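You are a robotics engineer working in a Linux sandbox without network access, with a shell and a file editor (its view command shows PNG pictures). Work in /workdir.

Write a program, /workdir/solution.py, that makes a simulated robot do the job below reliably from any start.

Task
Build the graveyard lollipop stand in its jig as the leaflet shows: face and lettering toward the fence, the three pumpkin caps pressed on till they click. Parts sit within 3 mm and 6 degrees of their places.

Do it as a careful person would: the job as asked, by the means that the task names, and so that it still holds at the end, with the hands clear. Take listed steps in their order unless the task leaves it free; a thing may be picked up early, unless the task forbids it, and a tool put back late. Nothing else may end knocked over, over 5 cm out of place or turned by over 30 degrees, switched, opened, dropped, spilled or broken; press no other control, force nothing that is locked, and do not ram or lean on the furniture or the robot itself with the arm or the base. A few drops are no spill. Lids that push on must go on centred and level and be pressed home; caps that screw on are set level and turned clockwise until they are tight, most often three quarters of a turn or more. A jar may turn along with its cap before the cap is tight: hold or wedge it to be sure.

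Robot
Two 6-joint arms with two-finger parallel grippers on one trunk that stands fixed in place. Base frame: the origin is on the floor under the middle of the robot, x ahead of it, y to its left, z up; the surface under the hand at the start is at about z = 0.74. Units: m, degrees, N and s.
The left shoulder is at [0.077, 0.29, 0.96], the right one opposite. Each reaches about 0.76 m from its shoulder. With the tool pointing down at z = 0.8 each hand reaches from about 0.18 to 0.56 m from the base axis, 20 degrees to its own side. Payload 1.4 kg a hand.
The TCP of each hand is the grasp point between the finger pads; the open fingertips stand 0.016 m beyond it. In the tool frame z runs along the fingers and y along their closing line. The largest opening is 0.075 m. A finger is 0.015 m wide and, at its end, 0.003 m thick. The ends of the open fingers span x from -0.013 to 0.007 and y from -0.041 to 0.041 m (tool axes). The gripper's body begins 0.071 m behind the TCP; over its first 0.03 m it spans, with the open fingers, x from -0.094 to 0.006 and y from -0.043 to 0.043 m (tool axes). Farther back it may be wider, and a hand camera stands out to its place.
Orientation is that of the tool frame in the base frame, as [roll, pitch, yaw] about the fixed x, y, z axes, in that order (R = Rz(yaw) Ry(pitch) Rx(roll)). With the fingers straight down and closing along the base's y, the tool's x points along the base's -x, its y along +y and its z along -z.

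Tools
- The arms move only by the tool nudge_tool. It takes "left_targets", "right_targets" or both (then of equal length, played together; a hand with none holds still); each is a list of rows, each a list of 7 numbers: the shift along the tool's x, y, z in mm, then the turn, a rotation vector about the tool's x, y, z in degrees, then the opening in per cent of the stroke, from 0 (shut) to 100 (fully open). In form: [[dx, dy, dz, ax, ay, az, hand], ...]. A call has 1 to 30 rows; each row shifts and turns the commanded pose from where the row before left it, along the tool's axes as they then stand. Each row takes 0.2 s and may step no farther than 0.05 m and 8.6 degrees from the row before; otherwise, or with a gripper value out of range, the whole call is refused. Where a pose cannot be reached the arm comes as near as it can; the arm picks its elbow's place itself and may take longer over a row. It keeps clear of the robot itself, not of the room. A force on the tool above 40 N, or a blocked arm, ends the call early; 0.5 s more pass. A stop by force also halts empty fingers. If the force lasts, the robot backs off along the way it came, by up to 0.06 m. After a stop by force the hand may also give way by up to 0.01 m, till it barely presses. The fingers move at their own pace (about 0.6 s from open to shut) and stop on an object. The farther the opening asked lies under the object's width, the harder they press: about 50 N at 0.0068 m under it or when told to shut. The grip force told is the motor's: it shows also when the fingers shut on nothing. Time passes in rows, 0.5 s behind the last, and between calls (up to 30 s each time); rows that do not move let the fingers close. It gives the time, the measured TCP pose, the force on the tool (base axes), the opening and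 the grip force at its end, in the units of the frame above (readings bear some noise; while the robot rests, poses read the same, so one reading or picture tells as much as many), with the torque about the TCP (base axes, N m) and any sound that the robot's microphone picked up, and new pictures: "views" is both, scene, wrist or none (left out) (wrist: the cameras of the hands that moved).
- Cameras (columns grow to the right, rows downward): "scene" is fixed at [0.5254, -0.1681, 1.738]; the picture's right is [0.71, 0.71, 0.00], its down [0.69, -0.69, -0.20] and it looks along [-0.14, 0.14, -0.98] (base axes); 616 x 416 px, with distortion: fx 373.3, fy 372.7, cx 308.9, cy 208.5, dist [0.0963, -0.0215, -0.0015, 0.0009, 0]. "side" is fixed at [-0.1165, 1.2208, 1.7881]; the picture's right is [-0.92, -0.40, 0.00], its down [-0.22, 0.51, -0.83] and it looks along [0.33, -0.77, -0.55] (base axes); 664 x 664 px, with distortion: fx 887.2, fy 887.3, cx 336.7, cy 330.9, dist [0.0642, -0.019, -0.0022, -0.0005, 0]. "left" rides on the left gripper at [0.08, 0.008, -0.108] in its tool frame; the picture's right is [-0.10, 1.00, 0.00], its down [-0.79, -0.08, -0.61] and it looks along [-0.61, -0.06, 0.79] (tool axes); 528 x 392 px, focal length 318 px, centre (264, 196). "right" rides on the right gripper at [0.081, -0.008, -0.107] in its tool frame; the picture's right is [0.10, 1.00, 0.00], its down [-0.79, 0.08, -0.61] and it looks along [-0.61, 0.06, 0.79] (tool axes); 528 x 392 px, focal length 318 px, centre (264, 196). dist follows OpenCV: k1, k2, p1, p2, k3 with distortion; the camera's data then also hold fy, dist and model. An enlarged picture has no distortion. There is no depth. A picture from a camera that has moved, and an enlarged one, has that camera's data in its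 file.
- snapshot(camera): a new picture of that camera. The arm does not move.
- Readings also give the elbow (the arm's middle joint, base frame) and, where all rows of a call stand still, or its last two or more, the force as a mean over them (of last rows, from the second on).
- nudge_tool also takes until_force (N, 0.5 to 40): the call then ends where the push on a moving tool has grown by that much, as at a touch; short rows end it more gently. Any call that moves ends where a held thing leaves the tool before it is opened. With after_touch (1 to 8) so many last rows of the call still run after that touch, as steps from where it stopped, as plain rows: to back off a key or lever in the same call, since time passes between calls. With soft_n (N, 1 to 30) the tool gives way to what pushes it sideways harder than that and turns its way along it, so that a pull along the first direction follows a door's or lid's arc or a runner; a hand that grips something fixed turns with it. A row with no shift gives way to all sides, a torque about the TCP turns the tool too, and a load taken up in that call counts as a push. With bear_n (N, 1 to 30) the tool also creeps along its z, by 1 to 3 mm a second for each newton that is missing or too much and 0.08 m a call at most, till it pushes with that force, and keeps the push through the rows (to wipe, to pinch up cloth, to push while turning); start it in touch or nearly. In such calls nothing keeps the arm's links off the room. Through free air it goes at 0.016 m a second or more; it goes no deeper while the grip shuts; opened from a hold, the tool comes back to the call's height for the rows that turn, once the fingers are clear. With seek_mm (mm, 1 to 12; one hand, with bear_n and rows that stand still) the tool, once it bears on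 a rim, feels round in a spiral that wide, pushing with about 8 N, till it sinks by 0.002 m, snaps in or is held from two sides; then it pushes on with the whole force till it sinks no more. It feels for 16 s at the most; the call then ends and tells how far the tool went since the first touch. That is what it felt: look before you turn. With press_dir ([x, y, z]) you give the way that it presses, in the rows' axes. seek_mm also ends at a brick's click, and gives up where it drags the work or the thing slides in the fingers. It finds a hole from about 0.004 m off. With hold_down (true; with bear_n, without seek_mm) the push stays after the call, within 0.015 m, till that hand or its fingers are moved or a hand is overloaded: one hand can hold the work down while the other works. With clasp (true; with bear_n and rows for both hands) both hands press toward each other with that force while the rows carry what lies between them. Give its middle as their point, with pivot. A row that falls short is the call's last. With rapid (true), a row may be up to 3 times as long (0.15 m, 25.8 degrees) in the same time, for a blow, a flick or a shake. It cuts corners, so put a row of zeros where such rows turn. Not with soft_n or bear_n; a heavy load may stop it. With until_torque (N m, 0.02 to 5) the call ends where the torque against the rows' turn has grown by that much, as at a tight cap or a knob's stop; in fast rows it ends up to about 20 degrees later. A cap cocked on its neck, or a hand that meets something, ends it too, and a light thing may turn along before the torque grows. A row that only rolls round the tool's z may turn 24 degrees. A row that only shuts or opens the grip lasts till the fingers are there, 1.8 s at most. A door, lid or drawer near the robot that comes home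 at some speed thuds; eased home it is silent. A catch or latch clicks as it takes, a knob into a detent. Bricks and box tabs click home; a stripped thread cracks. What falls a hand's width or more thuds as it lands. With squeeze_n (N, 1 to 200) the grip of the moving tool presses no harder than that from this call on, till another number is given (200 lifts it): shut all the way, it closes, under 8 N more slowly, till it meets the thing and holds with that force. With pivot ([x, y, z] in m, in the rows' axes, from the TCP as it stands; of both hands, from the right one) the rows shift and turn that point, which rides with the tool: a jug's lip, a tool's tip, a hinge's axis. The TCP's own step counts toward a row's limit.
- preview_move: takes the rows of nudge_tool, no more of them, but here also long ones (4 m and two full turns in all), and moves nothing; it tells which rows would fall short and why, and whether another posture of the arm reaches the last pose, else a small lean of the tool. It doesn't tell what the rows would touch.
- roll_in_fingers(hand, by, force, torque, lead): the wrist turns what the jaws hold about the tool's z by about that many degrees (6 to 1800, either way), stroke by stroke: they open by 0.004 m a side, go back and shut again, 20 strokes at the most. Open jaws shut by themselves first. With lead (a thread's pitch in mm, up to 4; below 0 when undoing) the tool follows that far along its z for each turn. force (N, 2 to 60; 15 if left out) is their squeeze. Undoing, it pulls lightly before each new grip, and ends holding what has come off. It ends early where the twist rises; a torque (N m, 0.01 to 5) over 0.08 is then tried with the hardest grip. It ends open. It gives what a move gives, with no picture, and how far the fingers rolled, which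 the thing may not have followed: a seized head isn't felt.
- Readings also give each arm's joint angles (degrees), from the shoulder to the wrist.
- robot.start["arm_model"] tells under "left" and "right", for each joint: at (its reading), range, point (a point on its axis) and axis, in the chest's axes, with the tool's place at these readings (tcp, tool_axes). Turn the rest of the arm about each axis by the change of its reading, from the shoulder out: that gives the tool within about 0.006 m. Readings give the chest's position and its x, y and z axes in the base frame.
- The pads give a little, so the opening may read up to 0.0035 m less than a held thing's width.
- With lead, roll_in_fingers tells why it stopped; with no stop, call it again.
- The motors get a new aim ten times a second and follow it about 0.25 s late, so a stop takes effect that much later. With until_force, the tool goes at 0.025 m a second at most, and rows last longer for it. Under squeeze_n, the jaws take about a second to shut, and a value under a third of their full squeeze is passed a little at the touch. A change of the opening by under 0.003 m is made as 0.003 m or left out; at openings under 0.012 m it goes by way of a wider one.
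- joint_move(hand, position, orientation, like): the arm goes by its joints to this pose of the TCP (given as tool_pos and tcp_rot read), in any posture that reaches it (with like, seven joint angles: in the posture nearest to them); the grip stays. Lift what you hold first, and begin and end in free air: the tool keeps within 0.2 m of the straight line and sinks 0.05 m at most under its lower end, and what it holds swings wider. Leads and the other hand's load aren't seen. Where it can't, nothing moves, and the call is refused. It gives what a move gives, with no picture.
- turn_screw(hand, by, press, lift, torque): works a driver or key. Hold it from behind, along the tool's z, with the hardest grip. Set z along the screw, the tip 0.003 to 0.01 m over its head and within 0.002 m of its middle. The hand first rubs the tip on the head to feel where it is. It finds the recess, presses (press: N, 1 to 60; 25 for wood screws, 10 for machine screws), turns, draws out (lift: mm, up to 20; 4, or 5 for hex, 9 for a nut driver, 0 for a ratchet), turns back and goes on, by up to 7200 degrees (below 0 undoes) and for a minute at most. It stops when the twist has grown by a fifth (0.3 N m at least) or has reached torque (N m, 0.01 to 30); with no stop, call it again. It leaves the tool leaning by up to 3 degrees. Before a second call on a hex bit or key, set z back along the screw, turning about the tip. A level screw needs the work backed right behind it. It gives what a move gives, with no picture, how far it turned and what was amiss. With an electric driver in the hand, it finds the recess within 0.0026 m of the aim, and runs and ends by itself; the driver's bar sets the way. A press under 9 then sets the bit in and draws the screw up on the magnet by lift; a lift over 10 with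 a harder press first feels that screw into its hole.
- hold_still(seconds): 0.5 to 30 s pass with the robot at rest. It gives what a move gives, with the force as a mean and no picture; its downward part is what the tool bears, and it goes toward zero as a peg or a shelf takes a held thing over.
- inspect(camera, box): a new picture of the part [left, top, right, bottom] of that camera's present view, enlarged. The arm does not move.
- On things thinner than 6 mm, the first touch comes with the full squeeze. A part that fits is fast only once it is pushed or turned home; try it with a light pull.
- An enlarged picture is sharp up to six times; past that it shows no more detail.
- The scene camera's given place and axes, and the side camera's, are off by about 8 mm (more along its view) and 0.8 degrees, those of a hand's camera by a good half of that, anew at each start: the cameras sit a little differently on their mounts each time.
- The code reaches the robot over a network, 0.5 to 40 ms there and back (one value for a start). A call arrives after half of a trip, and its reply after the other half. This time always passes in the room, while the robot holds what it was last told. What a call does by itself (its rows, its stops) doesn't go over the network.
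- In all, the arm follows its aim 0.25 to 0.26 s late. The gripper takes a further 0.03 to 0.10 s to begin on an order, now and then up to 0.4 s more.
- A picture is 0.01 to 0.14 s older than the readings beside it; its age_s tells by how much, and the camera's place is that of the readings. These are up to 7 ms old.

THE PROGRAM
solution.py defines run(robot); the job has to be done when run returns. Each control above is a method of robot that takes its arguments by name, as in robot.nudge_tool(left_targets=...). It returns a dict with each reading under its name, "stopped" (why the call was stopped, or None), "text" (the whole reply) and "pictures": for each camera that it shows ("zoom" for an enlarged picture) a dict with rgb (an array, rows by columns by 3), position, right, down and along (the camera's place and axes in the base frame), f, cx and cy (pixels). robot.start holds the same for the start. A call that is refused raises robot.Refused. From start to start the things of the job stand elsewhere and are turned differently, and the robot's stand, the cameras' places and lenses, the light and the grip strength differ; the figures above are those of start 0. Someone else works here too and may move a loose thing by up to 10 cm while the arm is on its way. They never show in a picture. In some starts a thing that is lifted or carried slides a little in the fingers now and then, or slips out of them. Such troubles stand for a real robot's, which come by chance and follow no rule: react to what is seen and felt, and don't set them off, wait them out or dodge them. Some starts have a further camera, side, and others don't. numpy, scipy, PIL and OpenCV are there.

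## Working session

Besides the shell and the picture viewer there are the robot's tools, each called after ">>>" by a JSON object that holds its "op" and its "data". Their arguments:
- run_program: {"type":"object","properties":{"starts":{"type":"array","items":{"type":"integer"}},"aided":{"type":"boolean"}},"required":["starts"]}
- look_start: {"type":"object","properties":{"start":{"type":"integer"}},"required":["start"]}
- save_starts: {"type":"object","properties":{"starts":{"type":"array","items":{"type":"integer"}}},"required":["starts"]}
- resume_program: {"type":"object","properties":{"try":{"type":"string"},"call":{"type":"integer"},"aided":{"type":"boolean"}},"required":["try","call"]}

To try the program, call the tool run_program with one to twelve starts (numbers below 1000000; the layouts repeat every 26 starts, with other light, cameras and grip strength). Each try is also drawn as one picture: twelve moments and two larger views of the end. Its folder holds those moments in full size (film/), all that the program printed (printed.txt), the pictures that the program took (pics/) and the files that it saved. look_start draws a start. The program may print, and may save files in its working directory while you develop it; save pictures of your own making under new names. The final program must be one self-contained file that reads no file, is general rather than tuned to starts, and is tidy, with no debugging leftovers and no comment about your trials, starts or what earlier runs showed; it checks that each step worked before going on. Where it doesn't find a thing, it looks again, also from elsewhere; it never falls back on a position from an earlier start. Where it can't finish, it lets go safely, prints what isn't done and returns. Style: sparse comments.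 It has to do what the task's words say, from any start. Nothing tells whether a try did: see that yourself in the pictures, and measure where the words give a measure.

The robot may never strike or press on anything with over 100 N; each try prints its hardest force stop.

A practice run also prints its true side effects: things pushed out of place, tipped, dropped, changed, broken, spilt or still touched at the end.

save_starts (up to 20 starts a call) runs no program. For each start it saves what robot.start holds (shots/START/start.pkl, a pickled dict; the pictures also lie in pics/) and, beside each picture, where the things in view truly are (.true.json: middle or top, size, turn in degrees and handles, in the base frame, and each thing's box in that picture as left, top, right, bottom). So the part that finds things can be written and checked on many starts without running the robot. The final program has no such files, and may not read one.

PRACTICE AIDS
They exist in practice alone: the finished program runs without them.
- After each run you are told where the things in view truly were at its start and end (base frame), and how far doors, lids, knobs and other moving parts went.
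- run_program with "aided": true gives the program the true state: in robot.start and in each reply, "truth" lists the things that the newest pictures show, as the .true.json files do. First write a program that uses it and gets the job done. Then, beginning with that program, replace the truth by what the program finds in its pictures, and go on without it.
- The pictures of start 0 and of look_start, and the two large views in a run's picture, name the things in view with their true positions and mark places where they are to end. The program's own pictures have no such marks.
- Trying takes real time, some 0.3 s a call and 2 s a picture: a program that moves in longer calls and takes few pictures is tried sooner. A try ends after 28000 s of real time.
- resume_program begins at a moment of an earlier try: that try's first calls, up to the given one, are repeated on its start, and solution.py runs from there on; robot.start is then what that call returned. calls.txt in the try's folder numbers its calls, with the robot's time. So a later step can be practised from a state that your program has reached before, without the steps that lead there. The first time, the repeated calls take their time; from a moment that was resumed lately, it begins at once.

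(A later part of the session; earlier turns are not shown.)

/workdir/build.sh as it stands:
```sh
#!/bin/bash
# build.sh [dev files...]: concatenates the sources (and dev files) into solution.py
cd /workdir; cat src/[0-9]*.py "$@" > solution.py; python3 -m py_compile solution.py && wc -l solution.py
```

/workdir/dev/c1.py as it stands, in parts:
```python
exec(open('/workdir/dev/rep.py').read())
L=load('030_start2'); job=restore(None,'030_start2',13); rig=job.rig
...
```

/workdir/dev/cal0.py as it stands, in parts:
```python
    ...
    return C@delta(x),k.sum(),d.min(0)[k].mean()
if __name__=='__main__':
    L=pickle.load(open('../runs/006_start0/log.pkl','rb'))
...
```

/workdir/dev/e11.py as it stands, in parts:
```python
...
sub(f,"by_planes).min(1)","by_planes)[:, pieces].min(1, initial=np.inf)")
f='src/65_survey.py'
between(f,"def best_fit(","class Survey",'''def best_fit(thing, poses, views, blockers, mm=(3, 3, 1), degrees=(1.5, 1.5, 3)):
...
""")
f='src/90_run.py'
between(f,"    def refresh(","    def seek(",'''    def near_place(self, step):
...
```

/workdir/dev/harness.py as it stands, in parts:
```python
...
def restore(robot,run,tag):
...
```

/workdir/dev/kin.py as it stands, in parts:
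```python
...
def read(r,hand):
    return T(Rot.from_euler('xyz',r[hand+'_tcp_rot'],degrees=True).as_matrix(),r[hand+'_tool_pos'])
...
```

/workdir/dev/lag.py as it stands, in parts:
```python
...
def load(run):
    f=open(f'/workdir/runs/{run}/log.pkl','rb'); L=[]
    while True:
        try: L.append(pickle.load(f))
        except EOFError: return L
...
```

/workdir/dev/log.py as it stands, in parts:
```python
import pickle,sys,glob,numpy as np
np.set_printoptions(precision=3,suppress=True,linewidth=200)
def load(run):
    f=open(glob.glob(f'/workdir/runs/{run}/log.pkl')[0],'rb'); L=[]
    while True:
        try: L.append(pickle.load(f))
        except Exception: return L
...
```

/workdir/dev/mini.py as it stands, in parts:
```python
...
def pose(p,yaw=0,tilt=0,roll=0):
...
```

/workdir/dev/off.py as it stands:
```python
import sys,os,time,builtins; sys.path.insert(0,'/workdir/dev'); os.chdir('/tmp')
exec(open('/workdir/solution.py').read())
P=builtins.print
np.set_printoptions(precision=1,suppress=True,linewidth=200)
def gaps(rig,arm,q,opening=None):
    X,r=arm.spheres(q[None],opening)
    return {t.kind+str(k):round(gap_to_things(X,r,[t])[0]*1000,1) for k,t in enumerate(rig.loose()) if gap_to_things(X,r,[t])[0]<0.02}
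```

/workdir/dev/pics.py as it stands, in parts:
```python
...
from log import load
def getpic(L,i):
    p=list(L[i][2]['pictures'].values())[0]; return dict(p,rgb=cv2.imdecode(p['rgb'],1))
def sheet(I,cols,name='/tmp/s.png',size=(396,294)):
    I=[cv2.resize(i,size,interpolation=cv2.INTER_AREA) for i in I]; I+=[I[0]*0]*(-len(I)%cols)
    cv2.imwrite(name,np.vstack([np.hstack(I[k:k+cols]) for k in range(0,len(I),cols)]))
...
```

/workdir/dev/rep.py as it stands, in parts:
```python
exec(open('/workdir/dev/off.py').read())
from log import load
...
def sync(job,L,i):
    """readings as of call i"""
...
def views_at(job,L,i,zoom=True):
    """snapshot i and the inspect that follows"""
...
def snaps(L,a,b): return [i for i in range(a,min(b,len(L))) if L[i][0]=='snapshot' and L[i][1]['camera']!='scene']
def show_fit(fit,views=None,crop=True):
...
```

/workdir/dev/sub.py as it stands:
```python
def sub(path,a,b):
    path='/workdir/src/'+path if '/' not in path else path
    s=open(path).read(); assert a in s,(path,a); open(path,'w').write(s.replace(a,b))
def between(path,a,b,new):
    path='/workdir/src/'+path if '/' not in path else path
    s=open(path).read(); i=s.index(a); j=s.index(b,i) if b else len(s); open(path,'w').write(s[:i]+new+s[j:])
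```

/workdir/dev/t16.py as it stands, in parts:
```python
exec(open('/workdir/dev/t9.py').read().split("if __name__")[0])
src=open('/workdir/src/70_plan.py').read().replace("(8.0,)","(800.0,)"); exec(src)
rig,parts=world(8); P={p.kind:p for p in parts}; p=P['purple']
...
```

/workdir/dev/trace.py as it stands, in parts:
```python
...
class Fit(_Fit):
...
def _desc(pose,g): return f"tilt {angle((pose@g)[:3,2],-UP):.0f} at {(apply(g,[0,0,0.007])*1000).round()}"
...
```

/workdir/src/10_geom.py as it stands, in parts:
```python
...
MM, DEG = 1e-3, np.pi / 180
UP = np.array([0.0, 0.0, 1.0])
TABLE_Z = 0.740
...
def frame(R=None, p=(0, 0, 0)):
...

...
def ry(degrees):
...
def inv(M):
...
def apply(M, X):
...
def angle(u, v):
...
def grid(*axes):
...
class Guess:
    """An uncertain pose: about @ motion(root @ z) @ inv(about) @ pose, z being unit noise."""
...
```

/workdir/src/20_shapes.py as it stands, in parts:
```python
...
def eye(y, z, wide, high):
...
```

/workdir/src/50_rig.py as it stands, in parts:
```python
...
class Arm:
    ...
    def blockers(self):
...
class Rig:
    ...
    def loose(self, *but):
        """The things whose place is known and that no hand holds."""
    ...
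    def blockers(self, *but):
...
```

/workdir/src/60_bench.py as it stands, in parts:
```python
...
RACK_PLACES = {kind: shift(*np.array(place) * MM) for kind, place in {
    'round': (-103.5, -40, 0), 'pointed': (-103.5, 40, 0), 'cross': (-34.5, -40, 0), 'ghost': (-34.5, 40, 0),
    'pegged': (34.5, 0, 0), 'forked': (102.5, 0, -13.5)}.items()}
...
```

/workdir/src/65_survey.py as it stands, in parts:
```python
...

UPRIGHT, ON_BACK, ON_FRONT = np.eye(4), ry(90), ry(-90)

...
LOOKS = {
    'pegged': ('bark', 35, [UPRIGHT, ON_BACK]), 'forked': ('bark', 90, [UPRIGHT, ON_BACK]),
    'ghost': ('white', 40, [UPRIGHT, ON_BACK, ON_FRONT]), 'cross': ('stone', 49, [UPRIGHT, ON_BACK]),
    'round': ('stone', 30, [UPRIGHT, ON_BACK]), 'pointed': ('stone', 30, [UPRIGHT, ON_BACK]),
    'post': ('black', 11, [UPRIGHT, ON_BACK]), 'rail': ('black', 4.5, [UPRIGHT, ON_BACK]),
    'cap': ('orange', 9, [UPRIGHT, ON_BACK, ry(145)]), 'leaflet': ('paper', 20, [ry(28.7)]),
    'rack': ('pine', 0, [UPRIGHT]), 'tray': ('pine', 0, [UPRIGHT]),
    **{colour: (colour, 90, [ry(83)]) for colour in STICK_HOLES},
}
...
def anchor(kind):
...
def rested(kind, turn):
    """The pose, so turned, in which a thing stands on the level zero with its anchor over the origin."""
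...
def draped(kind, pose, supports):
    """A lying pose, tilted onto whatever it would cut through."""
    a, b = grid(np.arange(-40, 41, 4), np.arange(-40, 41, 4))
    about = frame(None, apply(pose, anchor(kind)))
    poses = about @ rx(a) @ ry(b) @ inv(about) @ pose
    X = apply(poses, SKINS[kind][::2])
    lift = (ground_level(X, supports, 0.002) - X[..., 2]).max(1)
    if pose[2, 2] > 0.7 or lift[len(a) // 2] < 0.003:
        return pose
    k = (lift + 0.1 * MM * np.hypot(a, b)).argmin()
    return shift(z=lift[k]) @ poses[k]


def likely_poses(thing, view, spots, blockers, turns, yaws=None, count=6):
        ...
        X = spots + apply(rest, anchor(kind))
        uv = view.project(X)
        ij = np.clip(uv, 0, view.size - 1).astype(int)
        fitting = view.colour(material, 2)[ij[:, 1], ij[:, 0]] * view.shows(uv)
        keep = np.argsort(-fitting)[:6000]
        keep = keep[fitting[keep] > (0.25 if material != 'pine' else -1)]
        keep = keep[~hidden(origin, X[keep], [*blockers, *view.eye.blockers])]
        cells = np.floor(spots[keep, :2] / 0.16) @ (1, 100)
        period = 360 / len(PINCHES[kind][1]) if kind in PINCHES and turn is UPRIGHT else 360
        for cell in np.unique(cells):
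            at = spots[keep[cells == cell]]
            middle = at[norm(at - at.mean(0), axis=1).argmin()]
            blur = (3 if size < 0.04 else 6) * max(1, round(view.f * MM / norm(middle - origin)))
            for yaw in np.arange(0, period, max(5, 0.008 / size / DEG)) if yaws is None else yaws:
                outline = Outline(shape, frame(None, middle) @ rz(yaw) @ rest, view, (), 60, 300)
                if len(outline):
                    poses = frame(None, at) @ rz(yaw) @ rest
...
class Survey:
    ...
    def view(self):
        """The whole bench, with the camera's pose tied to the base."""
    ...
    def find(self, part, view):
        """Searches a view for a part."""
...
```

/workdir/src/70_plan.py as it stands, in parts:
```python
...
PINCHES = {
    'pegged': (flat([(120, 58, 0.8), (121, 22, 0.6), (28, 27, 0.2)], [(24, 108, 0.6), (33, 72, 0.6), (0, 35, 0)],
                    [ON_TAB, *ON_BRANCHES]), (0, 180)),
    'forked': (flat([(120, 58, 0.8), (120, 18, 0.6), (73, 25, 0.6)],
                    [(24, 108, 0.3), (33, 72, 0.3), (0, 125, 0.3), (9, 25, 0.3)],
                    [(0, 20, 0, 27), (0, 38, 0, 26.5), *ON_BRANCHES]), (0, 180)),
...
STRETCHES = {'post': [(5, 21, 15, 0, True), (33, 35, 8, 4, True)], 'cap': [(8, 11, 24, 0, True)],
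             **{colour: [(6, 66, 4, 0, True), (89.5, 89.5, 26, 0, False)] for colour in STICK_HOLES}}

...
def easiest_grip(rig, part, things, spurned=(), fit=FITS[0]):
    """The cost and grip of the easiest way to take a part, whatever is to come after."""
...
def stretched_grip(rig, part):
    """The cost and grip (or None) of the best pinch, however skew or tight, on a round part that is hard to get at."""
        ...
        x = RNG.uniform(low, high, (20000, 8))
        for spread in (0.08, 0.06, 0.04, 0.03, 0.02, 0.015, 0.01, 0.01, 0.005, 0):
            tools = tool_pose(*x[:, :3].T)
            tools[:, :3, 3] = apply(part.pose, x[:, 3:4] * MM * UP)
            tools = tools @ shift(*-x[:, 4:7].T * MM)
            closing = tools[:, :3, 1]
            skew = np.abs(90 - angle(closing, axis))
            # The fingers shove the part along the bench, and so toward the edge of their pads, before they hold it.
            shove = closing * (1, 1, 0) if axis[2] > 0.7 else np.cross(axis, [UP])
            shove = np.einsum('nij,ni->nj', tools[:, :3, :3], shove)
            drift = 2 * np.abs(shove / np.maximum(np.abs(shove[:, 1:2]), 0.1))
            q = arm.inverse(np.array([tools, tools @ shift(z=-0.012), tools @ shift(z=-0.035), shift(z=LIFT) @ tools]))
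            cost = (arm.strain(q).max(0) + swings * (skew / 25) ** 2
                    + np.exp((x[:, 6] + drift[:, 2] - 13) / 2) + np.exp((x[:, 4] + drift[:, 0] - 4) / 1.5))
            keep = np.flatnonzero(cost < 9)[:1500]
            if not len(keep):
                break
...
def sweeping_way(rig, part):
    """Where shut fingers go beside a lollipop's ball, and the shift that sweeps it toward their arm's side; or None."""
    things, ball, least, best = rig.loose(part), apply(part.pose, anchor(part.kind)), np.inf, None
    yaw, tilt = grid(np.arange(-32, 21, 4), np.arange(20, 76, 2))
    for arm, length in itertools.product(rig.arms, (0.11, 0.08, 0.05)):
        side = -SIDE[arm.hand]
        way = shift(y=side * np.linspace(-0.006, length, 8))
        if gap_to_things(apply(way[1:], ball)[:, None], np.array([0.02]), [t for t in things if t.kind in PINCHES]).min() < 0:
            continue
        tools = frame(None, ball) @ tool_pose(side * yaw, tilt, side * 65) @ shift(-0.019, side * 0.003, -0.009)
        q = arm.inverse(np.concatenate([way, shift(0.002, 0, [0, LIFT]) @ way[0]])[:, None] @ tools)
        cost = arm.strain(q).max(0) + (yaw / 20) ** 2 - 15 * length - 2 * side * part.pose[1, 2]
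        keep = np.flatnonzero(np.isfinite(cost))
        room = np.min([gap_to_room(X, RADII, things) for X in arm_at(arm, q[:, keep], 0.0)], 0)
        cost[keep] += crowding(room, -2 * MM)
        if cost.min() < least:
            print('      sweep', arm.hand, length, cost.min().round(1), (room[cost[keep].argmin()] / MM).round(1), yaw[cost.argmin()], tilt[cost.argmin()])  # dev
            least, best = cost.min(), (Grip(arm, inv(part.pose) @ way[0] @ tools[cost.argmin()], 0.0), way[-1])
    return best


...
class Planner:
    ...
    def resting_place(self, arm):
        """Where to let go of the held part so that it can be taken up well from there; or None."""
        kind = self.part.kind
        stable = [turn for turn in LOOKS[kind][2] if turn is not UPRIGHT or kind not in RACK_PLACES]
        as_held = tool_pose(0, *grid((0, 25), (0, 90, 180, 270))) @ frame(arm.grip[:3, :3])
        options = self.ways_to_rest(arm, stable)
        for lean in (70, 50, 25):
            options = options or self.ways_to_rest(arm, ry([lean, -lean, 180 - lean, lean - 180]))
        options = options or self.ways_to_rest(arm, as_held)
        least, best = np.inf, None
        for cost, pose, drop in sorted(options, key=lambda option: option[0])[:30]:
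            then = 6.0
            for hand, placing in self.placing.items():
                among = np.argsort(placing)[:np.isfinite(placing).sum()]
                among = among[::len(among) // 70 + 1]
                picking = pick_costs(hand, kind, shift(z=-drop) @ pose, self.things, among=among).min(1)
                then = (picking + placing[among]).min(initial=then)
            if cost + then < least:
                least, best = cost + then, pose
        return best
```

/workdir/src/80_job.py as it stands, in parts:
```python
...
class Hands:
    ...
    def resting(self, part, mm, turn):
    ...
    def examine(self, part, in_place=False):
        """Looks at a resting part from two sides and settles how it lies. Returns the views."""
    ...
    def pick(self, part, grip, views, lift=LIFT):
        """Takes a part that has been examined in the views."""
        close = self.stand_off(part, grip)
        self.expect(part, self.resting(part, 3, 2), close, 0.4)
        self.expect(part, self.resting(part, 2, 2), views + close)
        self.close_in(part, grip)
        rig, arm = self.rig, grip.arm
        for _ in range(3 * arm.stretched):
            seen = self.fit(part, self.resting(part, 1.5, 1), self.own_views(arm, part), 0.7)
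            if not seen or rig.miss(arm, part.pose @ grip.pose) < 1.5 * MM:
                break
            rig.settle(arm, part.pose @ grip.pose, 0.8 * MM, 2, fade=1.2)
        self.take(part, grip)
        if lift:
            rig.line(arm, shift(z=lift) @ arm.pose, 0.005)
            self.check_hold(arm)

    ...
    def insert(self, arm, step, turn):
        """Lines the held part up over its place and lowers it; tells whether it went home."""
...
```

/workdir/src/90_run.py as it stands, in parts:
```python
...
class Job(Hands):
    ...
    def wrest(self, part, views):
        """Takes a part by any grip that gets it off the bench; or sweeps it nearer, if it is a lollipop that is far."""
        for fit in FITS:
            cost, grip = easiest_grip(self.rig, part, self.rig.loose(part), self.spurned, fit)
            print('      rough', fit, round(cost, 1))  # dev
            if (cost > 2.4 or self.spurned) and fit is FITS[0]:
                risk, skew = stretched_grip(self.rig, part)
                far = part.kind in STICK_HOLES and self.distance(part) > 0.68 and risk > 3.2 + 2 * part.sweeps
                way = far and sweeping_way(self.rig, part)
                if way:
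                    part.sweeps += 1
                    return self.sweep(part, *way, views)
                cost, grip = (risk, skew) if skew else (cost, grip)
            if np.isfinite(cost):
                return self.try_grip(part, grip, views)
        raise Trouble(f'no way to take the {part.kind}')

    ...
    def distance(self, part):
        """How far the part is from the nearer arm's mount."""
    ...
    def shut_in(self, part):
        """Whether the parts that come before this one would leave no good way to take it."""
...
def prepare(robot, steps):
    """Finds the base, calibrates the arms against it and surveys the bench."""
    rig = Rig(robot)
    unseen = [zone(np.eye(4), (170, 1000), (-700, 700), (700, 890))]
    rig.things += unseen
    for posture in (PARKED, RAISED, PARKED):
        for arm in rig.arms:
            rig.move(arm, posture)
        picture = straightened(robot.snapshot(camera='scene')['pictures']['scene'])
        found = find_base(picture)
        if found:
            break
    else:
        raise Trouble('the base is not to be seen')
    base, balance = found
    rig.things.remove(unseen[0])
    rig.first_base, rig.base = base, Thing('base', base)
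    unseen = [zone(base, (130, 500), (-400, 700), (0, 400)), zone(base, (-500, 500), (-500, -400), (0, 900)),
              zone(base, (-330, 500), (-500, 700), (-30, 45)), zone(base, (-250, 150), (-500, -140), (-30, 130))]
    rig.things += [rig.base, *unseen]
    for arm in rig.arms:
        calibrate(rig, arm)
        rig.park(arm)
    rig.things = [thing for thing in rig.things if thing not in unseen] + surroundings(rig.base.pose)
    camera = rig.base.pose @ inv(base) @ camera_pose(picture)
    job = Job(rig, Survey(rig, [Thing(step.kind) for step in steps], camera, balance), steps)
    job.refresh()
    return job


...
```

```bash
cd /workdir && for r in 528 533 788; do echo == $r; sed -n '/checkpoint w/,$p' runs/055_start$r/trace.txt | grep -v " fit " | grep -v "find purple None" | cut -c1-150; done
```

```text
== 528
  checkpoint w call 136
  [144] survey lost: []
  [144] examine red [108. 199. -15.] tilt 83
      rough (0.014, 0.0025) inf
      stretched 1.0
  [158] pick left red w26 play 24 tilt 45 at [-2.  2. 89.]
    shut [ 0.   0.  -0.1] [-0.   0.8 -0.   0.2  0.3 -0. ] F [ 0.6 -0.9 -0.3] w 26.6 
  [196] present left
  [208] set_down left
    down 0 [-0.3 -2.3 -0.3 -0.2  0.1 -0.3] F [-0.3 -0.2  1.3] w 26.6 
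  [218] let_go left w 26.6 F [-0.3 -0.2  1.3]
  [237] survey lost: []
  [245] survey lost: []
  [245] examine purple [127.  71. -15.] tilt 83
      rough (0.014, 0.0025) inf
      stretched 8.8
      sweep left 0.11 -1.5 1.8 -20 58
  [260] sweep left purple 0.11
    beside 0 [-0.5  2.7 -0.7 -0.1  0.  -0.1] F [-1.3  0.3  0.9] w 0.0 
    swept 0 [ 1.6 -4.5  0.9  0.5  0.2  0. ] F [0.  0.2 0.6] w 0.0 
    find purple (np.float64(0.87), array([102.,  87., -15.]), 83)
  [296] survey lost: []
  [296] examine purple [102.  87. -15.] tilt 83
      rough (0.014, 0.0025) inf
      stretched 9.2
      sweep left 0.11 -2.8 3.4 -8 56
  [311] sweep left purple 0.11
    beside 0 [-0.2 -0.3  0.6 -0.  -0.  -0. ] F [-0.9  0.4 -0.6] w 0.0 
    swept 0 [ 0.5 -2.1 -0.7  0.3  0.3  0.1] F [-0.5  0.1  0.4] w 0.0 
    find purple (np.float64(0.36), array([ 99., 123., -15.]), 83)
  [346] survey lost: ['purple']
  [346] seek 
    find purple (np.float64(0.69), array([ 99., 125., -15.]), 83)
  [353] examine purple [ 99. 125. -15.] tilt 83
      rough (0.014, 0.0025) inf
      stretched 1.3
  [365] pick left purple w26 play 24 tilt 47 at [-3.  1. 90.]
    shut [-0.7  0.   0.7] [-0.6  0.2  0.6 -0.  -0.6 -0.1] F [ 0.6  0.2 -1.2] w 25.2 
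  [389] present left
  [400] set_down left
    down 0 [-3.1 -1.1 -0.8  0.   0.4 -0.3] F [0.6 0.  1.3] w 25.1 
  [413] let_go left w 25.1 F [0.6 0.  1.3]
    fallen purple 0.39
  [432] survey lost: []
stop
Not done: pegged, forked, yellow, purple, red, ghost, round, pointed, cross, post, post, post, rail, cap, cap, cap
calls 432 real 761 in calls 504
== 533
  checkpoint w call 131
  [137] survey lost: []
  [137] examine purple [146.   8. -14.] tilt 83
      rough (0.014, 0.0025) inf
      stretched 4.7
      sweep right 0.11 0.2 1.0 -24 58
  [151] sweep right purple -0.11
    beside 0 [-0.8  0.3 -0.  -0.   0.  -0. ] F [-0.4 -0.5 -0.2] w 0.0 
    swept 0 [ 0.4  1.9  0.2  0.1 -0.  -0. ] F [-0.3 -0.1 -0.7] w 0.0 
    find purple (np.float64(0.98), array([144.,  -2., -15.]), 83)
  [186] survey lost: []
  [186] examine purple [144.  -2. -15.] tilt 83
      rough (0.014, 0.0025) inf
      stretched 6.3
      sweep right 0.11 -1.4 2.2 -20 58
  [201] sweep right purple -0.11
    beside 0 [-1.3 -0.7 -0.4  0.3 -0.  -0. ] F [ 1.7  0.3 -0.1] w 0.0 
    swept 0 [ 0.7  2.8  0.6 -0.   0.1  0.3] F [0.2 0.5 1.6] w 0.0 
    find purple (np.float64(0.26), array([141., -40., -15.]), 83)
  [237] survey lost: ['purple']
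  [237] seek 
    find purple (np.float64(0.34), array([145., -39., -14.]), 83)
    find purple (np.float64(0.46), array([144., -42., -15.]), 83)
  [248] examine purple [144. -42. -15.] tilt 83
      rough (0.014, 0.0025) inf
      stretched 4.9
  [262] pick right purple w26 play 9 tilt 50 at [-5.  3. 93.]
the purple is not where it was
  [268] recover 
    find purple (np.float64(1.0), array([126., -31., -16.]), 106)
  [279] survey lost: []
  [279] examine purple [126. -31. -16.] tilt 106
      rough (0.014, 0.0025) inf
      stretched 1.8
  [294] pick right purple w4 play 26 tilt 57 at [-4.  2.  3.]
    shut [ 1.5 -0.   0.8] [ 1.6 -0.7  0.9  0.1 -0.2  0. ] F [-0.4 -0.3  0.4] w 2.5 
  [314] present right
  [326] set_down right
    down 0 [ 0.2 -0.2  1.5 -0.3 -0.8  0.4] F [-0.5 -0.4  1.1] w 2.5 
  [336] let_go right w 2.5 F [-0.5 -0.4  1.1]
  [353] survey lost: []
stop
Not done: pegged, forked, yellow, purple, red, ghost, round, pointed, cross, post, post, post, rail, cap, cap, cap
calls 353 real 637 in calls 415
== 788
  checkpoint w call 140
  [145] survey lost: []
  [145] examine red [108. 199. -15.] tilt 83
      rough (0.014, 0.0025) inf
      stretched 1.1
  [159] pick left red w26 play 14 tilt 48 at [-3.  1. 90.]
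    shut [ 0.1 -0.  -0.4] [ 0.5 -0.4 -0.2 -0.1 -0.  -0.1] F [0.2 0.2 0.5] w 25.7 
  [186] present left
  [198] set_down left
    down 0 [-1.9 -0.1 -0.5 -0.1  0.6  0.1] F [-1.5  0.2  3.3] w 25.7 
  [204] let_go left w 25.7 F [-1.5  0.2  3.3]
  [220] survey lost: []
  [225] survey lost: []
  [225] examine purple [126.  71. -15.] tilt 83
      rough (0.014, 0.0025) inf
      stretched 8.9
      sweep left 0.11 -1.4 1.8 -20 58
  [240] sweep left purple 0.11
    beside 0 [ 2.5 -3.8  1.1 -0.1 -0.2  0.1] F [ 1.9 -0.9 -1.3] w 0.0 
    swept 0 [-1.2 -2.8 -1.4  0.4  0.3  0.1] F [-0.2  0.4  0.4] w 0.0 
    find purple (np.float64(0.93), array([143., 149., -15.]), 83)
  [275] survey lost: []
  [275] examine purple [143. 149. -15.] tilt 83
      rough (0.014, 0.0025) inf
      stretched 3.7
  [290] pick left purple w4 play 14 tilt 44 at [-6.  2. 52.]
    shut [-0.4 -0.  -0.4] [-0.3 -1.4 -0.6 -0.   0.  -0.1] F [-2.5  1.4  0.8] w 0.0 
  [317] let_go left w 0.0 F [-2.5  1.4  0.8]
no proper hold of the purple
  [322] recover 
    find purple (np.float64(0.89), array([164., 128., -15.]), 83)
  [332] survey lost: []
  [332] examine purple [164. 128. -15.] tilt 83
      rough (0.014, 0.0025) inf
      stretched 4.5
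  [347] pick left purple w4 play 10 tilt 49 at [-5.  4. 46.]
out of reach
  [377] recover 
  [387] survey lost: []
  [387] examine purple [166. 128. -14.] tilt 86
      rough (0.014, 0.0025) inf
      stretched 4.3
  [402] pick left purple w4 play 13 tilt 52 at [-5.  1. 53.]
    shut [-0.3 -0.  -2.9] [ 0.2 -0.8 -1.8  0.2 -0.2  0. ] F [ 0.8 -1.  -0.8] w 0.0 
  [440] let_go left w 0.0 F [ 0.8 -1.  -0.8]
no proper hold of the purple
  [448] recover 
    find purple (np.float64(0.81), array([159., 126., -15.]), 83)
  [458] survey lost: []
  [458] examine purple [159. 126. -15.] tilt 83
      rough (0.014, 0.0025) inf
      stretched 3.5
  [473] pick left purple w26 play 16 tilt 62 at [-5.  1. 92.]
    shut [-2.6  0.  -1.2] [-3.4  1.4 -1.  -0.4 -0.4  0.3] F [-0.7  0.5 -0.8] w 23.7 
  [526] present left
  [537] set_down left
    down 0 [-3.7 -0.7 -1.2  0.3  0.4 -0.5] F [ 0.5 -0.6  1.7] w 23.4 
  [550] let_go left w 23.4 F [ 0.5 -0.6  1.7]
    fallen purple 0.55
  [564] survey lost: []
stop
Not done: pegged, forked, yellow, purple, red, ghost, round, pointed, cross, post, post, post, rail, cap, cap, cap
calls 564 real 906 in calls 612
```

```bash
cd /workdir && python3 - <<'E'
import sys; sys.path.insert(0,'dev')
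from sub import sub
f='src/65_survey.py'
sub(f,"UPRIGHT, ON_BACK, ON_FRONT = np.eye(4), ry(90), ry(-90)","UPRIGHT, ON_BACK, ON_FRONT, ON_HEAD = np.eye(4), ry(90), ry(-90), ry(180)")
sub(f,"(colour, 90, [ry(83)])","(colour, 90, [ry(83), ON_HEAD])")
sub(f,"if pose[2, 2] > 0.7 or lift","if abs(pose[2, 2]) > 0.7 or lift")
sub(f,"if kind in PINCHES and turn is UPRIGHT else 360","if kind in PINCHES and abs(turn[2, 2]) > 0.99 else 360")
f='src/70_plan.py'
sub(f,"if axis[2] > 0.7 else","if abs(axis[2]) > 0.7 else")
sub(f,"        stable = [turn for turn in LOOKS[kind][2] if turn is not UPRIGHT or kind not in RACK_PLACES]\n",
"        stable = [turn for turn in LOOKS[kind][2] if turn is not (UPRIGHT if kind in RACK_PLACES else ON_HEAD)]\n")
E
./build.sh dev/trace.py dev/early.py dev/harness.py; cat dev/trace.py; python3 dev/log.py 055_start793 185 220 | cut -c1-150
```

```text
3096 solution.py
import builtins as _b, pickle as _pk, time as _tm
_log=open('trace.txt','w'); _said=[0]
def print(*a,**k):
    _b.print(*a,file=_log,flush=True)
    t=str(a[0])
    if not t.startswith(' ') and (_said[0]<8 or t[:5] in ('calls','Trace','Not d','The s') or 'Error' in t): _said[0]+=1; _b.print(*a)
def mmdeg(M): return twist(M)*np.repeat([1000,57.3],3)
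_Fit=Fit; _nfit=[0]; _quiet=[0]
def overlay(view,shape,pose,blockers):
    im=np.ascontiguousarray((255*(view.raw[:,:,::-1]/255)**0.7).astype(np.uint8))
    o=Outline(shape,pose,view,blockers,200)
    for uv,k in zip(o.uv,o.kind): cv2.circle(im,(int((uv[0]-.5)*16),int((uv[1]-.5)*16)),10,[(255,255,0),(255,0,255),(0,255,255)][k],-1,cv2.LINE_AA,4)
    return cv2.resize(im,(528,392))
class Fit(_Fit):
    def __init__(s,shape,guess,views,blockers=(),start=None):
        _Fit.__init__(s,shape,guess,views,blockers,start)
        if _quiet[0]: return
        _nfit[0]+=1
        kind=[k for k,v in SHAPES.items() if v is shape]+['?']
        if kind[0]!='base' or s.points and (s.support<0.7 or s.points<150):
            print(f'      fit {_nfit[0]} {kind[0]} sup {s.support:.2f} n {s.points} z {s.z.round(1)} sd {s.guess.spread(s.pose[:3,3])*1000:.2f}')
            if s.support>0.45 and kind[0]!='base':
              with open('edges.pkl','ab') as f:
                for v in views:
                    pose=v.eye.pose@inv(s.eyes[v.eye])@s.pose; o=Outline(shape,pose,v,blockers,300)
                    if len(o) and v.f>600:
                        off,st=o.match(12); L=inv(pose)@v.eye.pose; ray=np.c_[(o.uv+off[:,None]*o.normal-v.centre)/v.f,np.ones(len(o))]@L[:3,:3].T
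                        inn=sample(v.logs,(o.uv+(off-5*np.where(o.kind==MARK,-1,1))[:,None]*o.normal)[None])[0]
                        _pk.dump((kind[0],_nfit[0],o.X,o.kind,o.material,L[:3,3],unit(ray),st,inn,s.guess.spread(s.pose[:3,3])),f)
            I=[overlay(v,shape,v.eye.pose@inv(s.eyes[v.eye])@s.pose,blockers) for v in views[-6:]]
            I+=[I[0]*0]*(len(I)%2)
            cv2.imwrite(f'fit_{_nfit[0]:03d}_{kind[0]}.jpg',np.hstack([np.vstack(I[k:k+2]) for k in range(0,len(I),2)]),[cv2.IMWRITE_JPEG_QUALITY,80])
def _trace(self,tag,a,pose,goal,arm):
    if tag=='result': M=inv(goal)@pose; print(f'    result {a*1000:.1f}',(M[:3,3]*1000).round(1),f'lean {M[0,2]*57.3:.1f} {M[1,2]*57.3:.1f} yaw {heading(M):.0f}'); return
    print(f'    {tag}',np.round(np.array(a)*(1 if tag=='push' else 1000),1),mmdeg(inv(goal)@pose).round(1) if tag!='push' else (arm.pose[:3,3]*1000).round(1),'F',arm.force,'w',round(arm.width*1000,1),'CLICK' if self.rig.clicked else '')
Hands.trace=_trace
Survey.trace=lambda s,p,f: print('    find',p.kind,f and (round(f.merit,2),(apply(inv(s.rig.base.pose)@f.pose,anchor(p.kind))*1000).round(),round(angle(f.pose[:3,2],UP))))
def _wrap(cls,name,show):
    f=getattr(cls,name)
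    def g(self,*a,**k):
        print(f'  [{self.rig.robot.n}] {name}',show(self,*a,**k)); return f(self,*a,**k)
    setattr(cls,name,g)
def _desc(pose,g): return f"tilt {angle((pose@g)[:3,2],-UP):.0f} at {(apply(g,[0,0,0.007])*1000).round()}"
_wrap(Hands,'pick',lambda s,part,g,*a:f'{g.arm.hand} {part.kind} w{g.width*1000:.0f} play {g.play*1000:.0f} '+_desc(part.pose,g.pose))
_wrap(Hands,'hand_over',lambda s,g,p:f'to {g.arm.hand} w{g.width*1000:.0f} '+_desc(np.eye(4),g.pose)+f' gap {hands_gap(s.rig.other(g.arm).hold(),g)*1000:.1f}')
_wrap(Hands,'insert',lambda s,arm,st,t:f'{arm.hand} '+_desc(st.goal(s.rig.base.pose),inv(arm.grip)))
_wrap(Hands,'let_go',lambda s,arm,*o:f'{arm.hand} w {arm.width*1000:.1f} F {arm.force}')
_wrap(Hands,'examine',lambda s,p,*a:f'{p.kind} {(apply(inv(s.rig.base.pose)@p.pose,anchor(p.kind))*1000).round()} tilt {angle(p.pose[:3,2],UP):.0f}')
_wrap(Hands,'sweep',lambda s,part,g,w,v:f'{g.arm.hand} {part.kind} {w[1,3]:.2f}')
for _n in ('set_down','present'): _wrap(Hands,_n,lambda s,arm,p:arm.hand)
for _n in ('seek','reseat','review','recover','confirm'): _wrap(Job,_n,lambda s,*a:'')
_upd=Survey.update
def _update(s,view,wanted):
    _quiet[0]=1; _upd(s,view,wanted); _quiet[0]=0
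    im=np.ascontiguousarray(view.raw[:,:,::-1])
    for t in s.rig.loose():
        if t.kind in SHAPES:
            for uv in Outline(t.shape,t.pose,view,s.rig.blockers(t),60).uv: cv2.circle(im,(int(uv[0]),int(uv[1])),1,(255,255,0),-1)
    cv2.imwrite(f'survey_{s.rig.robot.n:04d}.jpg',im,[cv2.IMWRITE_JPEG_QUALITY,80])
    print(f'  [{s.rig.robot.n}] survey lost:',[t.kind for t in s.rig.things if t.lost])
Survey.update=_update
def _begin(s,step):
    k=s.steps.index(step); print(' STEP',k,step.kind); checkpoint(s,k)
Job.begin=_begin
_work=Job.work
def _w(s): checkpoint(s,'w'); _work(s)
Job.work=_w
185 right 30 pos [ 0.196 -0.3    1.024] q [ -3. -48.   0. 124.  72.  86.  -6.] F [0.0, -0.5, 0.7] w 0.0  
186 preview_move {'right_targets': [[-0.23378651203198597, -1.1091295621429853, -4.253457491454005, 0.8048152762567146, 1.1697055937979284, 0.77035731
187 right 7 pos [ 0.195 -0.301  1.024] q [ -4. -47.   0. 124.  73.  86.  -6.] F [0.2, 1.2, 0.5] w 0.0  
188 snapshot {'camera': 'scene'}
189 inspect {'camera': 'scene', 'box': [176, 10, 381, 148]}
190 inspect {'camera': 'scene', 'box': [375, 10, 580, 148]}
191 inspect {'camera': 'scene', 'box': [200, 142, 406, 281]}
192 inspect {'camera': 'scene', 'box': [400, 142, 605, 281]}
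193 inspect {'camera': 'scene', 'box': [233, 275, 438, 414]}
194 inspect {'camera': 'scene', 'box': [410, 275, 616, 414]}
195 inspect {'camera': 'scene', 'box': [276, 277, 481, 416]}
196 right 3 pos [ 0.195 -0.301  1.024] q [ -3. -47.   0. 124.  73.  86.  -6.] F [0.0, -0.2, -0.9] w 0.075  
197 preview_move {'right_targets': [[-17.691622014711417, -1.8857872516846452, 2.1673554042522802, -0.5702365649606306, 0.6377003886023667, -4.6563210
198 right 30 pos [ 0.571 -0.162  0.885] q [ 19.  45.   0.  66.  50.  87. -80.] F [-1.1, -0.7, -0.6] w 0.075  
199 preview_move {'right_targets': [[-0.04559006839952029, 0.2017470612364347, 0.19208677239823668, -0.08536746000675927, 0.10262973063279027, 0.06689
200 right 2 pos [ 0.571 -0.162  0.885] q [ 19.  45.   0.  66.  50.  87. -80.] F [-1.4, -0.5, -0.3] w 0.075  
201 hold_still {'seconds': 0.5}
202 snapshot {'camera': 'right'}
203 preview_move {'right_targets': [[9.980715119843609, -17.39247075260297, 2.125557796815891, 2.604523711610868, -1.1493186716463277, 3.5276389685339
204 right 17 pos [ 0.659 -0.208  0.9  ] q [ 10.  54.   0.  50.  43.  81. -70.] F [0.1, 0.0, -0.1] w 0.075  
205 hold_still {'seconds': 0.5}
206 snapshot {'camera': 'right'}
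207 preview_move {'right_targets': [[-5.429045403726684, 0.28332310972012387, 21.465852728598357, 1.4924574195495512, -0.00679608146320483, -5.1917652
208 right 17 pos [ 0.699 -0.153  0.824] q [ 16.  63.   0.  58.  18.  87. -90.] F [-1.1, 0.1, 0.9] w 0.075  
209 hold_still {'seconds': 0.5}
210 snapshot {'camera': 'right'}
211 inspect {'camera': 'right', 'box': [114, 3, 435, 242]}
212 preview_move {'right_targets': [[-6.447202735144542, -10.988034273057723, -6.835156880424437, -0.015849894354342906, 0.0021093777764356223, -0.001
213 right 30 pos [ 0.673 -0.093  0.818] q [ 20.  64.   0.  53.  25. 111.  82.] F [2.1, 0.6, 1.0] w 0.075  
214 preview_move {'right_targets': [[-1.3201273170442285, 3.493120471951272, 1.1079086958973305, 0.15977329891880093, -0.8308726959097313, 6.435278415
215 right 15 pos [ 0.684 -0.094  0.822] q [ 21.  65.   0.  53.  25. 114. 102.] F [1.1, 1.3, 1.0] w 0.075  
216 hold_still {'seconds': 0.5}
217 snapshot {'camera': 'right'}
218 inspect {'camera': 'right', 'box': [141, 0, 442, 223]}
219 hold_still {'seconds': 0.5}
```

```bash
cd /workdir && cat > /tmp/h.py <<'E'
import sys; sys.path.insert(0,'/workdir/dev')
exec(open('/workdir/dev/rep.py').read())
print=P
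class Play:
    def __init__(s,L,i): s.L=L; s.n=i-1
    def _n(s,**k):
        s.n+=1; r=dict(s.L[s.n][2]); key=list(r['pictures'])[0]; r['pictures']={key:getpic(s.L,s.n)}; return r
    snapshot=inspect=_n
def scene_at(job,L,i):
    while not (L[i][0]=='snapshot' and L[i][1]['camera']=='scene'): i-=1
    sync(job,L,i); job.rig.robot=Play(L,i); return job.survey.view()
def where(job,p): return None if p.lost else ((apply(inv(job.rig.base.pose)@p.pose,anchor(p.kind))*1000).round(),round(angle(p.pose[:3,2],UP)))
def examine_at(job,L,part,i):
    ks=snaps(L,i,i+20)[:2]; V=[views_at(job,L,k)[1] for k in ks]
    job.watch=lambda *a,**k:None; it=iter(V); job.views_of=lambda *a:next(it)
    try: return job.examine(part)
    except Trouble as t: P(t)
if __name__=='__main__':
  I=[]
  for run,i,j in (('055_start793',195,206),('055_start533',237,248),('055_start528',346,353),('055_start528',296,296),('055_start788',332,332),('055_start788',458,458),('055_start533',279,279)):
    job=restore(None,run,'w'); L=load(run)
    for p in job.survey.parts:
        if p.kind=='red': p.lost=True
    part=[p for p in job.survey.parts if p.kind=='purple'][0]; part.lost=True
    v=scene_at(job,L,i); job.survey.find(part,v); P(run,'scene',where(job,part))
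    if part.lost: continue
    V=examine_at(job,L,part,j); P('   examined',where(job,part))
    if V:
        f=Fit(part.shape,job.resting(part,1,1),V,job.rig.blockers(part)); P('   ',f.support,f.merit); I+=show_fit(f,[V[1],V[-1],v][:2])
  I+=[I[0]*0]*(-len(I)%4)
  cv2.imwrite('/tmp/s.png',cv2.resize(np.vstack([np.hstack(I[k:k+4]) for k in range(0,len(I),4)]),None,fx=.7,fy=.7,interpolation=cv2.INTER_AREA))
E
time python3 /tmp/h.py
```

```text
    find purple None
055_start793 scene None
    find purple (np.float64(0.26), array([141., -40., -15.]), 83)
055_start533 scene None
    find purple (np.float64(0.34), array([ 99., 123., -15.]), 83)
055_start528 scene None
    find purple (np.float64(0.85), array([102.,  87., -15.]), 83)
055_start528 scene (array([102.,  87., -15.]), 83)
  [296] examine purple [102.  87. -15.] tilt 83
   examined (array([101.,  86., -14.]), 82)
    0.9308787 0.9340651846918165
    find purple (np.float64(0.9), array([164., 128., -15.]), 83)
055_start788 scene (array([164., 128., -15.]), 83)
  [332] examine purple [164. 128. -15.] tilt 83
   examined (array([165., 129., -15.]), 83)
    0.96266305 0.9360900024429093
    find purple (np.float64(0.82), array([159., 126., -15.]), 83)
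055_start788 scene (array([159., 126., -15.]), 83)
  [458] examine purple [159. 126. -15.] tilt 83
   examined (array([159., 128., -14.]), 82)
    0.90423524 0.8518790263654173
    find purple (np.float64(0.98), array([126., -31., -16.]), 105)
055_start533 scene (array([126., -31., -16.]), 105)
  [279] examine purple [126. -31. -16.] tilt 105
   examined (array([125., -32., -15.]), 106)
    0.8630947 0.8020115455385901
real	0m42.467s
user	0m44.623s
sys	0m0.863s
```

```bash
cd /workdir && cat > /tmp/h2.py <<'E'
__name__='x'
exec(open('/tmp/h.py').read())
I=[]
for run,i,j,b in (('055_start793',195,206,(149,-52)),('055_start533',237,248,(144,-42)),('055_start528',346,353,(99,125))):
    job=restore(None,run,'w'); L=load(run)
    for p in job.survey.parts:
        if p.kind=='red': p.lost=True
    part=[p for p in job.survey.parts if p.kind=='purple'][0]; part.lost=True
    v=scene_at(job,L,i)
    at=apply(job.rig.base.pose,np.array([*b,0])*MM); at[2]=TABLE_Z
    pose=frame(None,at)@rested('purple',ON_HEAD)
    f=Fit(part.shape,Guess(pose,(3,3,1),(10,10,3),frame(None,apply(pose,anchor('purple')))),[v],job.rig.blockers(part)); P(f.support,f.merit,f.points,angle(f.pose[:3,2],UP)); I+=show_fit(f)
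    V=[x for k in snaps(L,j+1,j+20)[:2] for x in views_at(job,L,k)[1]]
    f=Fit(part.shape,Guess(pose,(3,3,1),(10,10,3),frame(None,apply(pose,anchor('purple')))),V,job.rig.blockers(part)); P(f.support,f.merit,f.points,angle(f.pose[:3,2],UP)); I+=show_fit(f,[V[0],V[2]])
cv2.imwrite('/tmp/s.png',cv2.resize(np.vstack([np.hstack(I[k:k+3]) for k in range(0,len(I),3)]),None,fx=.8,fy=.8,interpolation=cv2.INTER_AREA))
E
time python3 /tmp/h2.py
```

```text
0.46400753 0.2298063868914741 101 177.76640676798297
0.83997667 0.6683820935382929 906 149.34349078302785
0.56826764 0.32886370920143615 79 174.7375125457137
0.9152493 0.7939310910288955 850 149.19349074751815
0.86814976 0.6791693722815051 64 161.20858074093331
0.87286437 0.7368717451141111 1111 160.34098430429503
real	0m12.766s
user	0m13.289s
sys	0m0.742s
```

View /tmp/s.png

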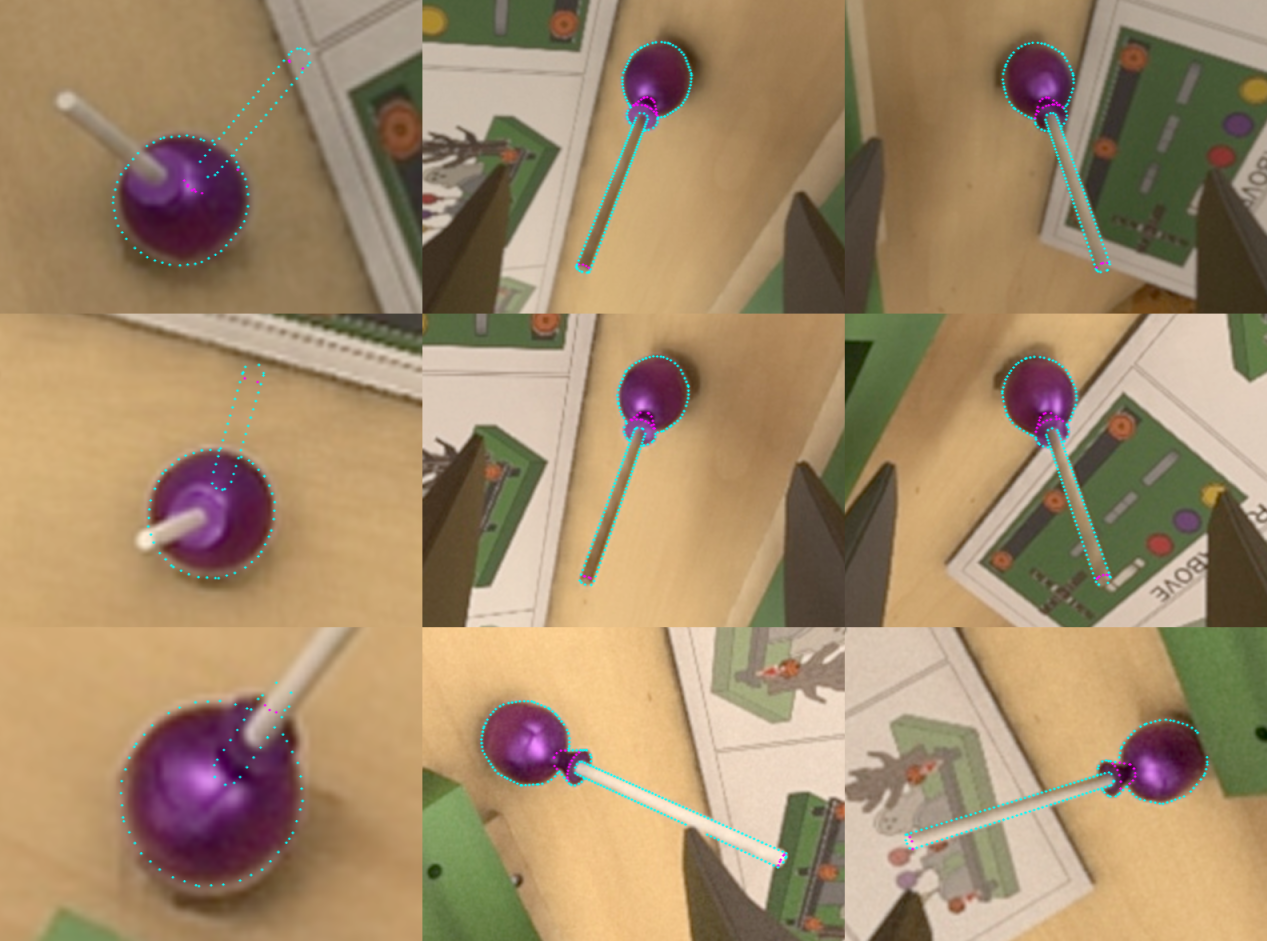

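```bash
cd /workdir && python3 - <<'E'
import sys; sys.path.insert(0,'dev')
from sub import sub
f='src/65_survey.py'
sub(f,"ry(-90), ry(180)","ry(-90), ry(153)")
sub(f,"if kind in PINCHES and abs(turn[2, 2]) > 0.99 else 360","if kind in PINCHES and turn is UPRIGHT else 360")
E
./build.sh dev/trace.py dev/early.py dev/harness.py; time python3 /tmp/h.py
```

```text
3096 solution.py
    find purple (np.float64(0.6), array([149., -49., -14.]), 153)
055_start793 scene (array([149., -49., -14.]), 153)
  [195] examine purple [149. -49. -14.] tilt 153
   examined (array([150., -49., -15.]), 149)
    0.91372186 0.7084979166290043
    find purple (np.float64(0.83), array([143., -40., -15.]), 153)
055_start533 scene (array([143., -40., -15.]), 153)
  [237] examine purple [143. -40. -15.] tilt 153
   examined (array([144., -41., -15.]), 149)
    0.9355509 0.7484673660508554
    find purple (np.float64(0.7), array([102., 123., -15.]), 153)
055_start528 scene (array([102., 123., -15.]), 153)
  [346] examine purple [102. 123. -15.] tilt 153
   examined (array([100., 124., -15.]), 157)
    0.91399205 0.7880540160713267
    find purple (np.float64(0.86), array([102.,  87., -15.]), 83)
055_start528 scene (array([102.,  87., -15.]), 83)
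  [296] examine purple [102.  87. -15.] tilt 83
   examined (array([101.,  86., -14.]), 82)
    0.93242484 0.9325886498304085
    find purple (np.float64(0.9), array([164., 128., -15.]), 83)
055_start788 scene (array([164., 128., -15.]), 83)
  [332] examine purple [164. 128. -15.] tilt 83
   examined (array([165., 129., -15.]), 83)
    0.96480495 0.9396690017916282
    find purple (np.float64(0.81), array([159., 126., -15.]), 83)
055_start788 scene (array([159., 126., -15.]), 83)
  [458] examine purple [159. 126. -15.] tilt 83
   examined (array([159., 128., -14.]), 82)
    0.90536094 0.85550023737624
    find purple (np.float64(0.94), array([126., -32., -16.]), 104)
055_start533 scene (array([126., -32., -16.]), 104)
  [279] examine purple [126. -32. -16.] tilt 104
   examined (array([125., -32., -15.]), 106)
    0.87349135 0.8101638766167681
real	0m57.311s
user	0m59.860s
sys	0m0.904s
```

```bash
cd /workdir && python3 - <<'E'
import sys; sys.path.insert(0,'dev')
from sub import sub
f='src/70_plan.py'
sub(f,"[(6, 66, 4, 0, True), (89.5","[(6, 66, 4, 1, True), (89.5")
sub(f,"""    yaw, tilt = grid(np.arange(-32, 21, 4), np.arange(20, 76, 2))
""","""    yaw, tilt = grid(np.arange(-32, 21, 4), np.arange(20, 76, 2))
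    others = [thing for thing in things if thing.kind in PINCHES]
""")
sub(f,"np.array([0.02]), [t for t in things if t.kind in PINCHES]).min() < 0","np.array([0.02]), others).min() < 0")
f='src/90_run.py'
sub(f,"risk > 3.2 + 2 * part.sweeps","risk > 2.8 + 0.7 * part.sweeps")
E
./build.sh dev/trace.py dev/early.py dev/harness.py; cat > /tmp/h3.py <<'E'
__name__='x'
exec(open('/tmp/h.py').read())
for run,i,j in (('055_start793',195,206),('055_start533',237,248),('055_start528',346,353),('055_start788',275,275),('055_start788',332,332),('055_start788',458,458),('055_start533',279,279)):
    job=restore(None,run,'w'); L=load(run)
    for p in job.survey.parts:
        if p.kind=='red': p.lost=True
    part=[p for p in job.survey.parts if p.kind=='purple'][0]; part.lost=True
    v=scene_at(job,L,i); job.survey.find(part,v)
    V=examine_at(job,L,part,j); P('   examined',where(job,part),'tip',((inv(job.rig.base.pose)@part.pose)[:3,3]*1000).round(),'dist',job.distance(part),'shut in',job.shut_in(part))
    P('   easiest',easiest_grip(job.rig,part,job.rig.loose(part))[0])
    c,g=stretched_grip(job.rig,part)
    if g: P('   ',g.arm.hand,g.width,g.play,_desc(part.pose,g.pose))
    sweeping_way(job.rig,part)
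E
time python3 /tmp/h3.py
```

```text
3097 solution.py
    find purple (np.float64(0.6), array([149., -49., -14.]), 153)
  [195] examine purple [149. -49. -14.] tilt 153
   examined (array([150., -49., -15.]), 149) tip [105. -40.  62.] dist 0.7395593982145576 shut in True
   easiest 0.4899526308488632
      stretched 1.1
    right 0.004 0.03 tilt 64 at [ 1.  2. 16.]
      sweep right 0.11 -0.4 3.8 -16 56
    find purple (np.float64(0.83), array([143., -40., -15.]), 153)
  [237] examine purple [143. -40. -15.] tilt 153
   examined (array([144., -41., -15.]), 149) tip [100. -26.  62.] dist 0.7357534846200559 shut in False
   easiest 0.5116209568129995
      stretched 1.1
    right 0.004 0.029867571493424436 tilt 67 at [-0.  0. 10.]
      sweep right 0.11 -0.7 4.1 -12 56
    find purple (np.float64(0.69), array([102., 123., -15.]), 153)
  [346] examine purple [102. 123. -15.] tilt 153
   examined (array([100., 124., -15.]), 157) tip [117.  94.  68.] dist 0.7053966629018814 shut in False
   easiest 0.5486496997942294
      stretched 1.1
    left 0.004 0.028074801190627163 tilt 71 at [ 3. -1.  8.]
      sweep left 0.11 -1.7 4.2 -4 52
    find purple (np.float64(0.94), array([143., 149., -15.]), 83)
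  [275] examine purple [143. 149. -15.] tilt 83
   examined (array([143., 150., -14.]), 83) tip [ 90.  78. -26.] dist 0.7369651981855799 shut in True
   easiest inf
      stretched 4.4
    left 0.026000000000000002 0.013354823283395307 tilt 50 at [-6.  2. 90.]
      sweep left 0.11 -2.3 4.8 -12 56
    find purple (np.float64(0.91), array([164., 128., -15.]), 83)
  [332] examine purple [164. 128. -15.] tilt 83
   examined (array([165., 129., -15.]), 83) tip [ 94.  74. -26.] dist 0.7623187713446277 shut in True
   easiest inf
      stretched 5.2
    left 0.004 0.010687497463216268 tilt 50 at [-5.  3. 51.]
      sweep left 0.11 0.6 -0.8 -24 60
    find purple (np.float64(0.81), array([159., 126., -15.]), 83)
  [458] examine purple [159. 126. -15.] tilt 83
   examined (array([159., 128., -14.]), 82) tip [160.  39. -26.] dist 0.7571673642493363 shut in True
   easiest inf
      stretched 3.5
    left 0.026000000000000002 0.0102894830163488 tilt 62 at [-4.  3. 91.]
      sweep left 0.11 -1.0 2.2 -24 58
    find purple (np.float64(0.94), array([126., -32., -16.]), 104)
  [279] examine purple [126. -32. -16.] tilt 104
   examined (array([125., -32., -15.]), 106) tip [45.  2. 10.] dist 0.7203518604699441 shut in True
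   easiest inf
      stretched 2.8
    left 0.004 0.025407946434530797 tilt 56 at [-4. -0.  3.]
      sweep right 0.11 -1.7 7.1 -8 54
real	2m58.512s
user	4m26.976s
sys	0m3.336s
```

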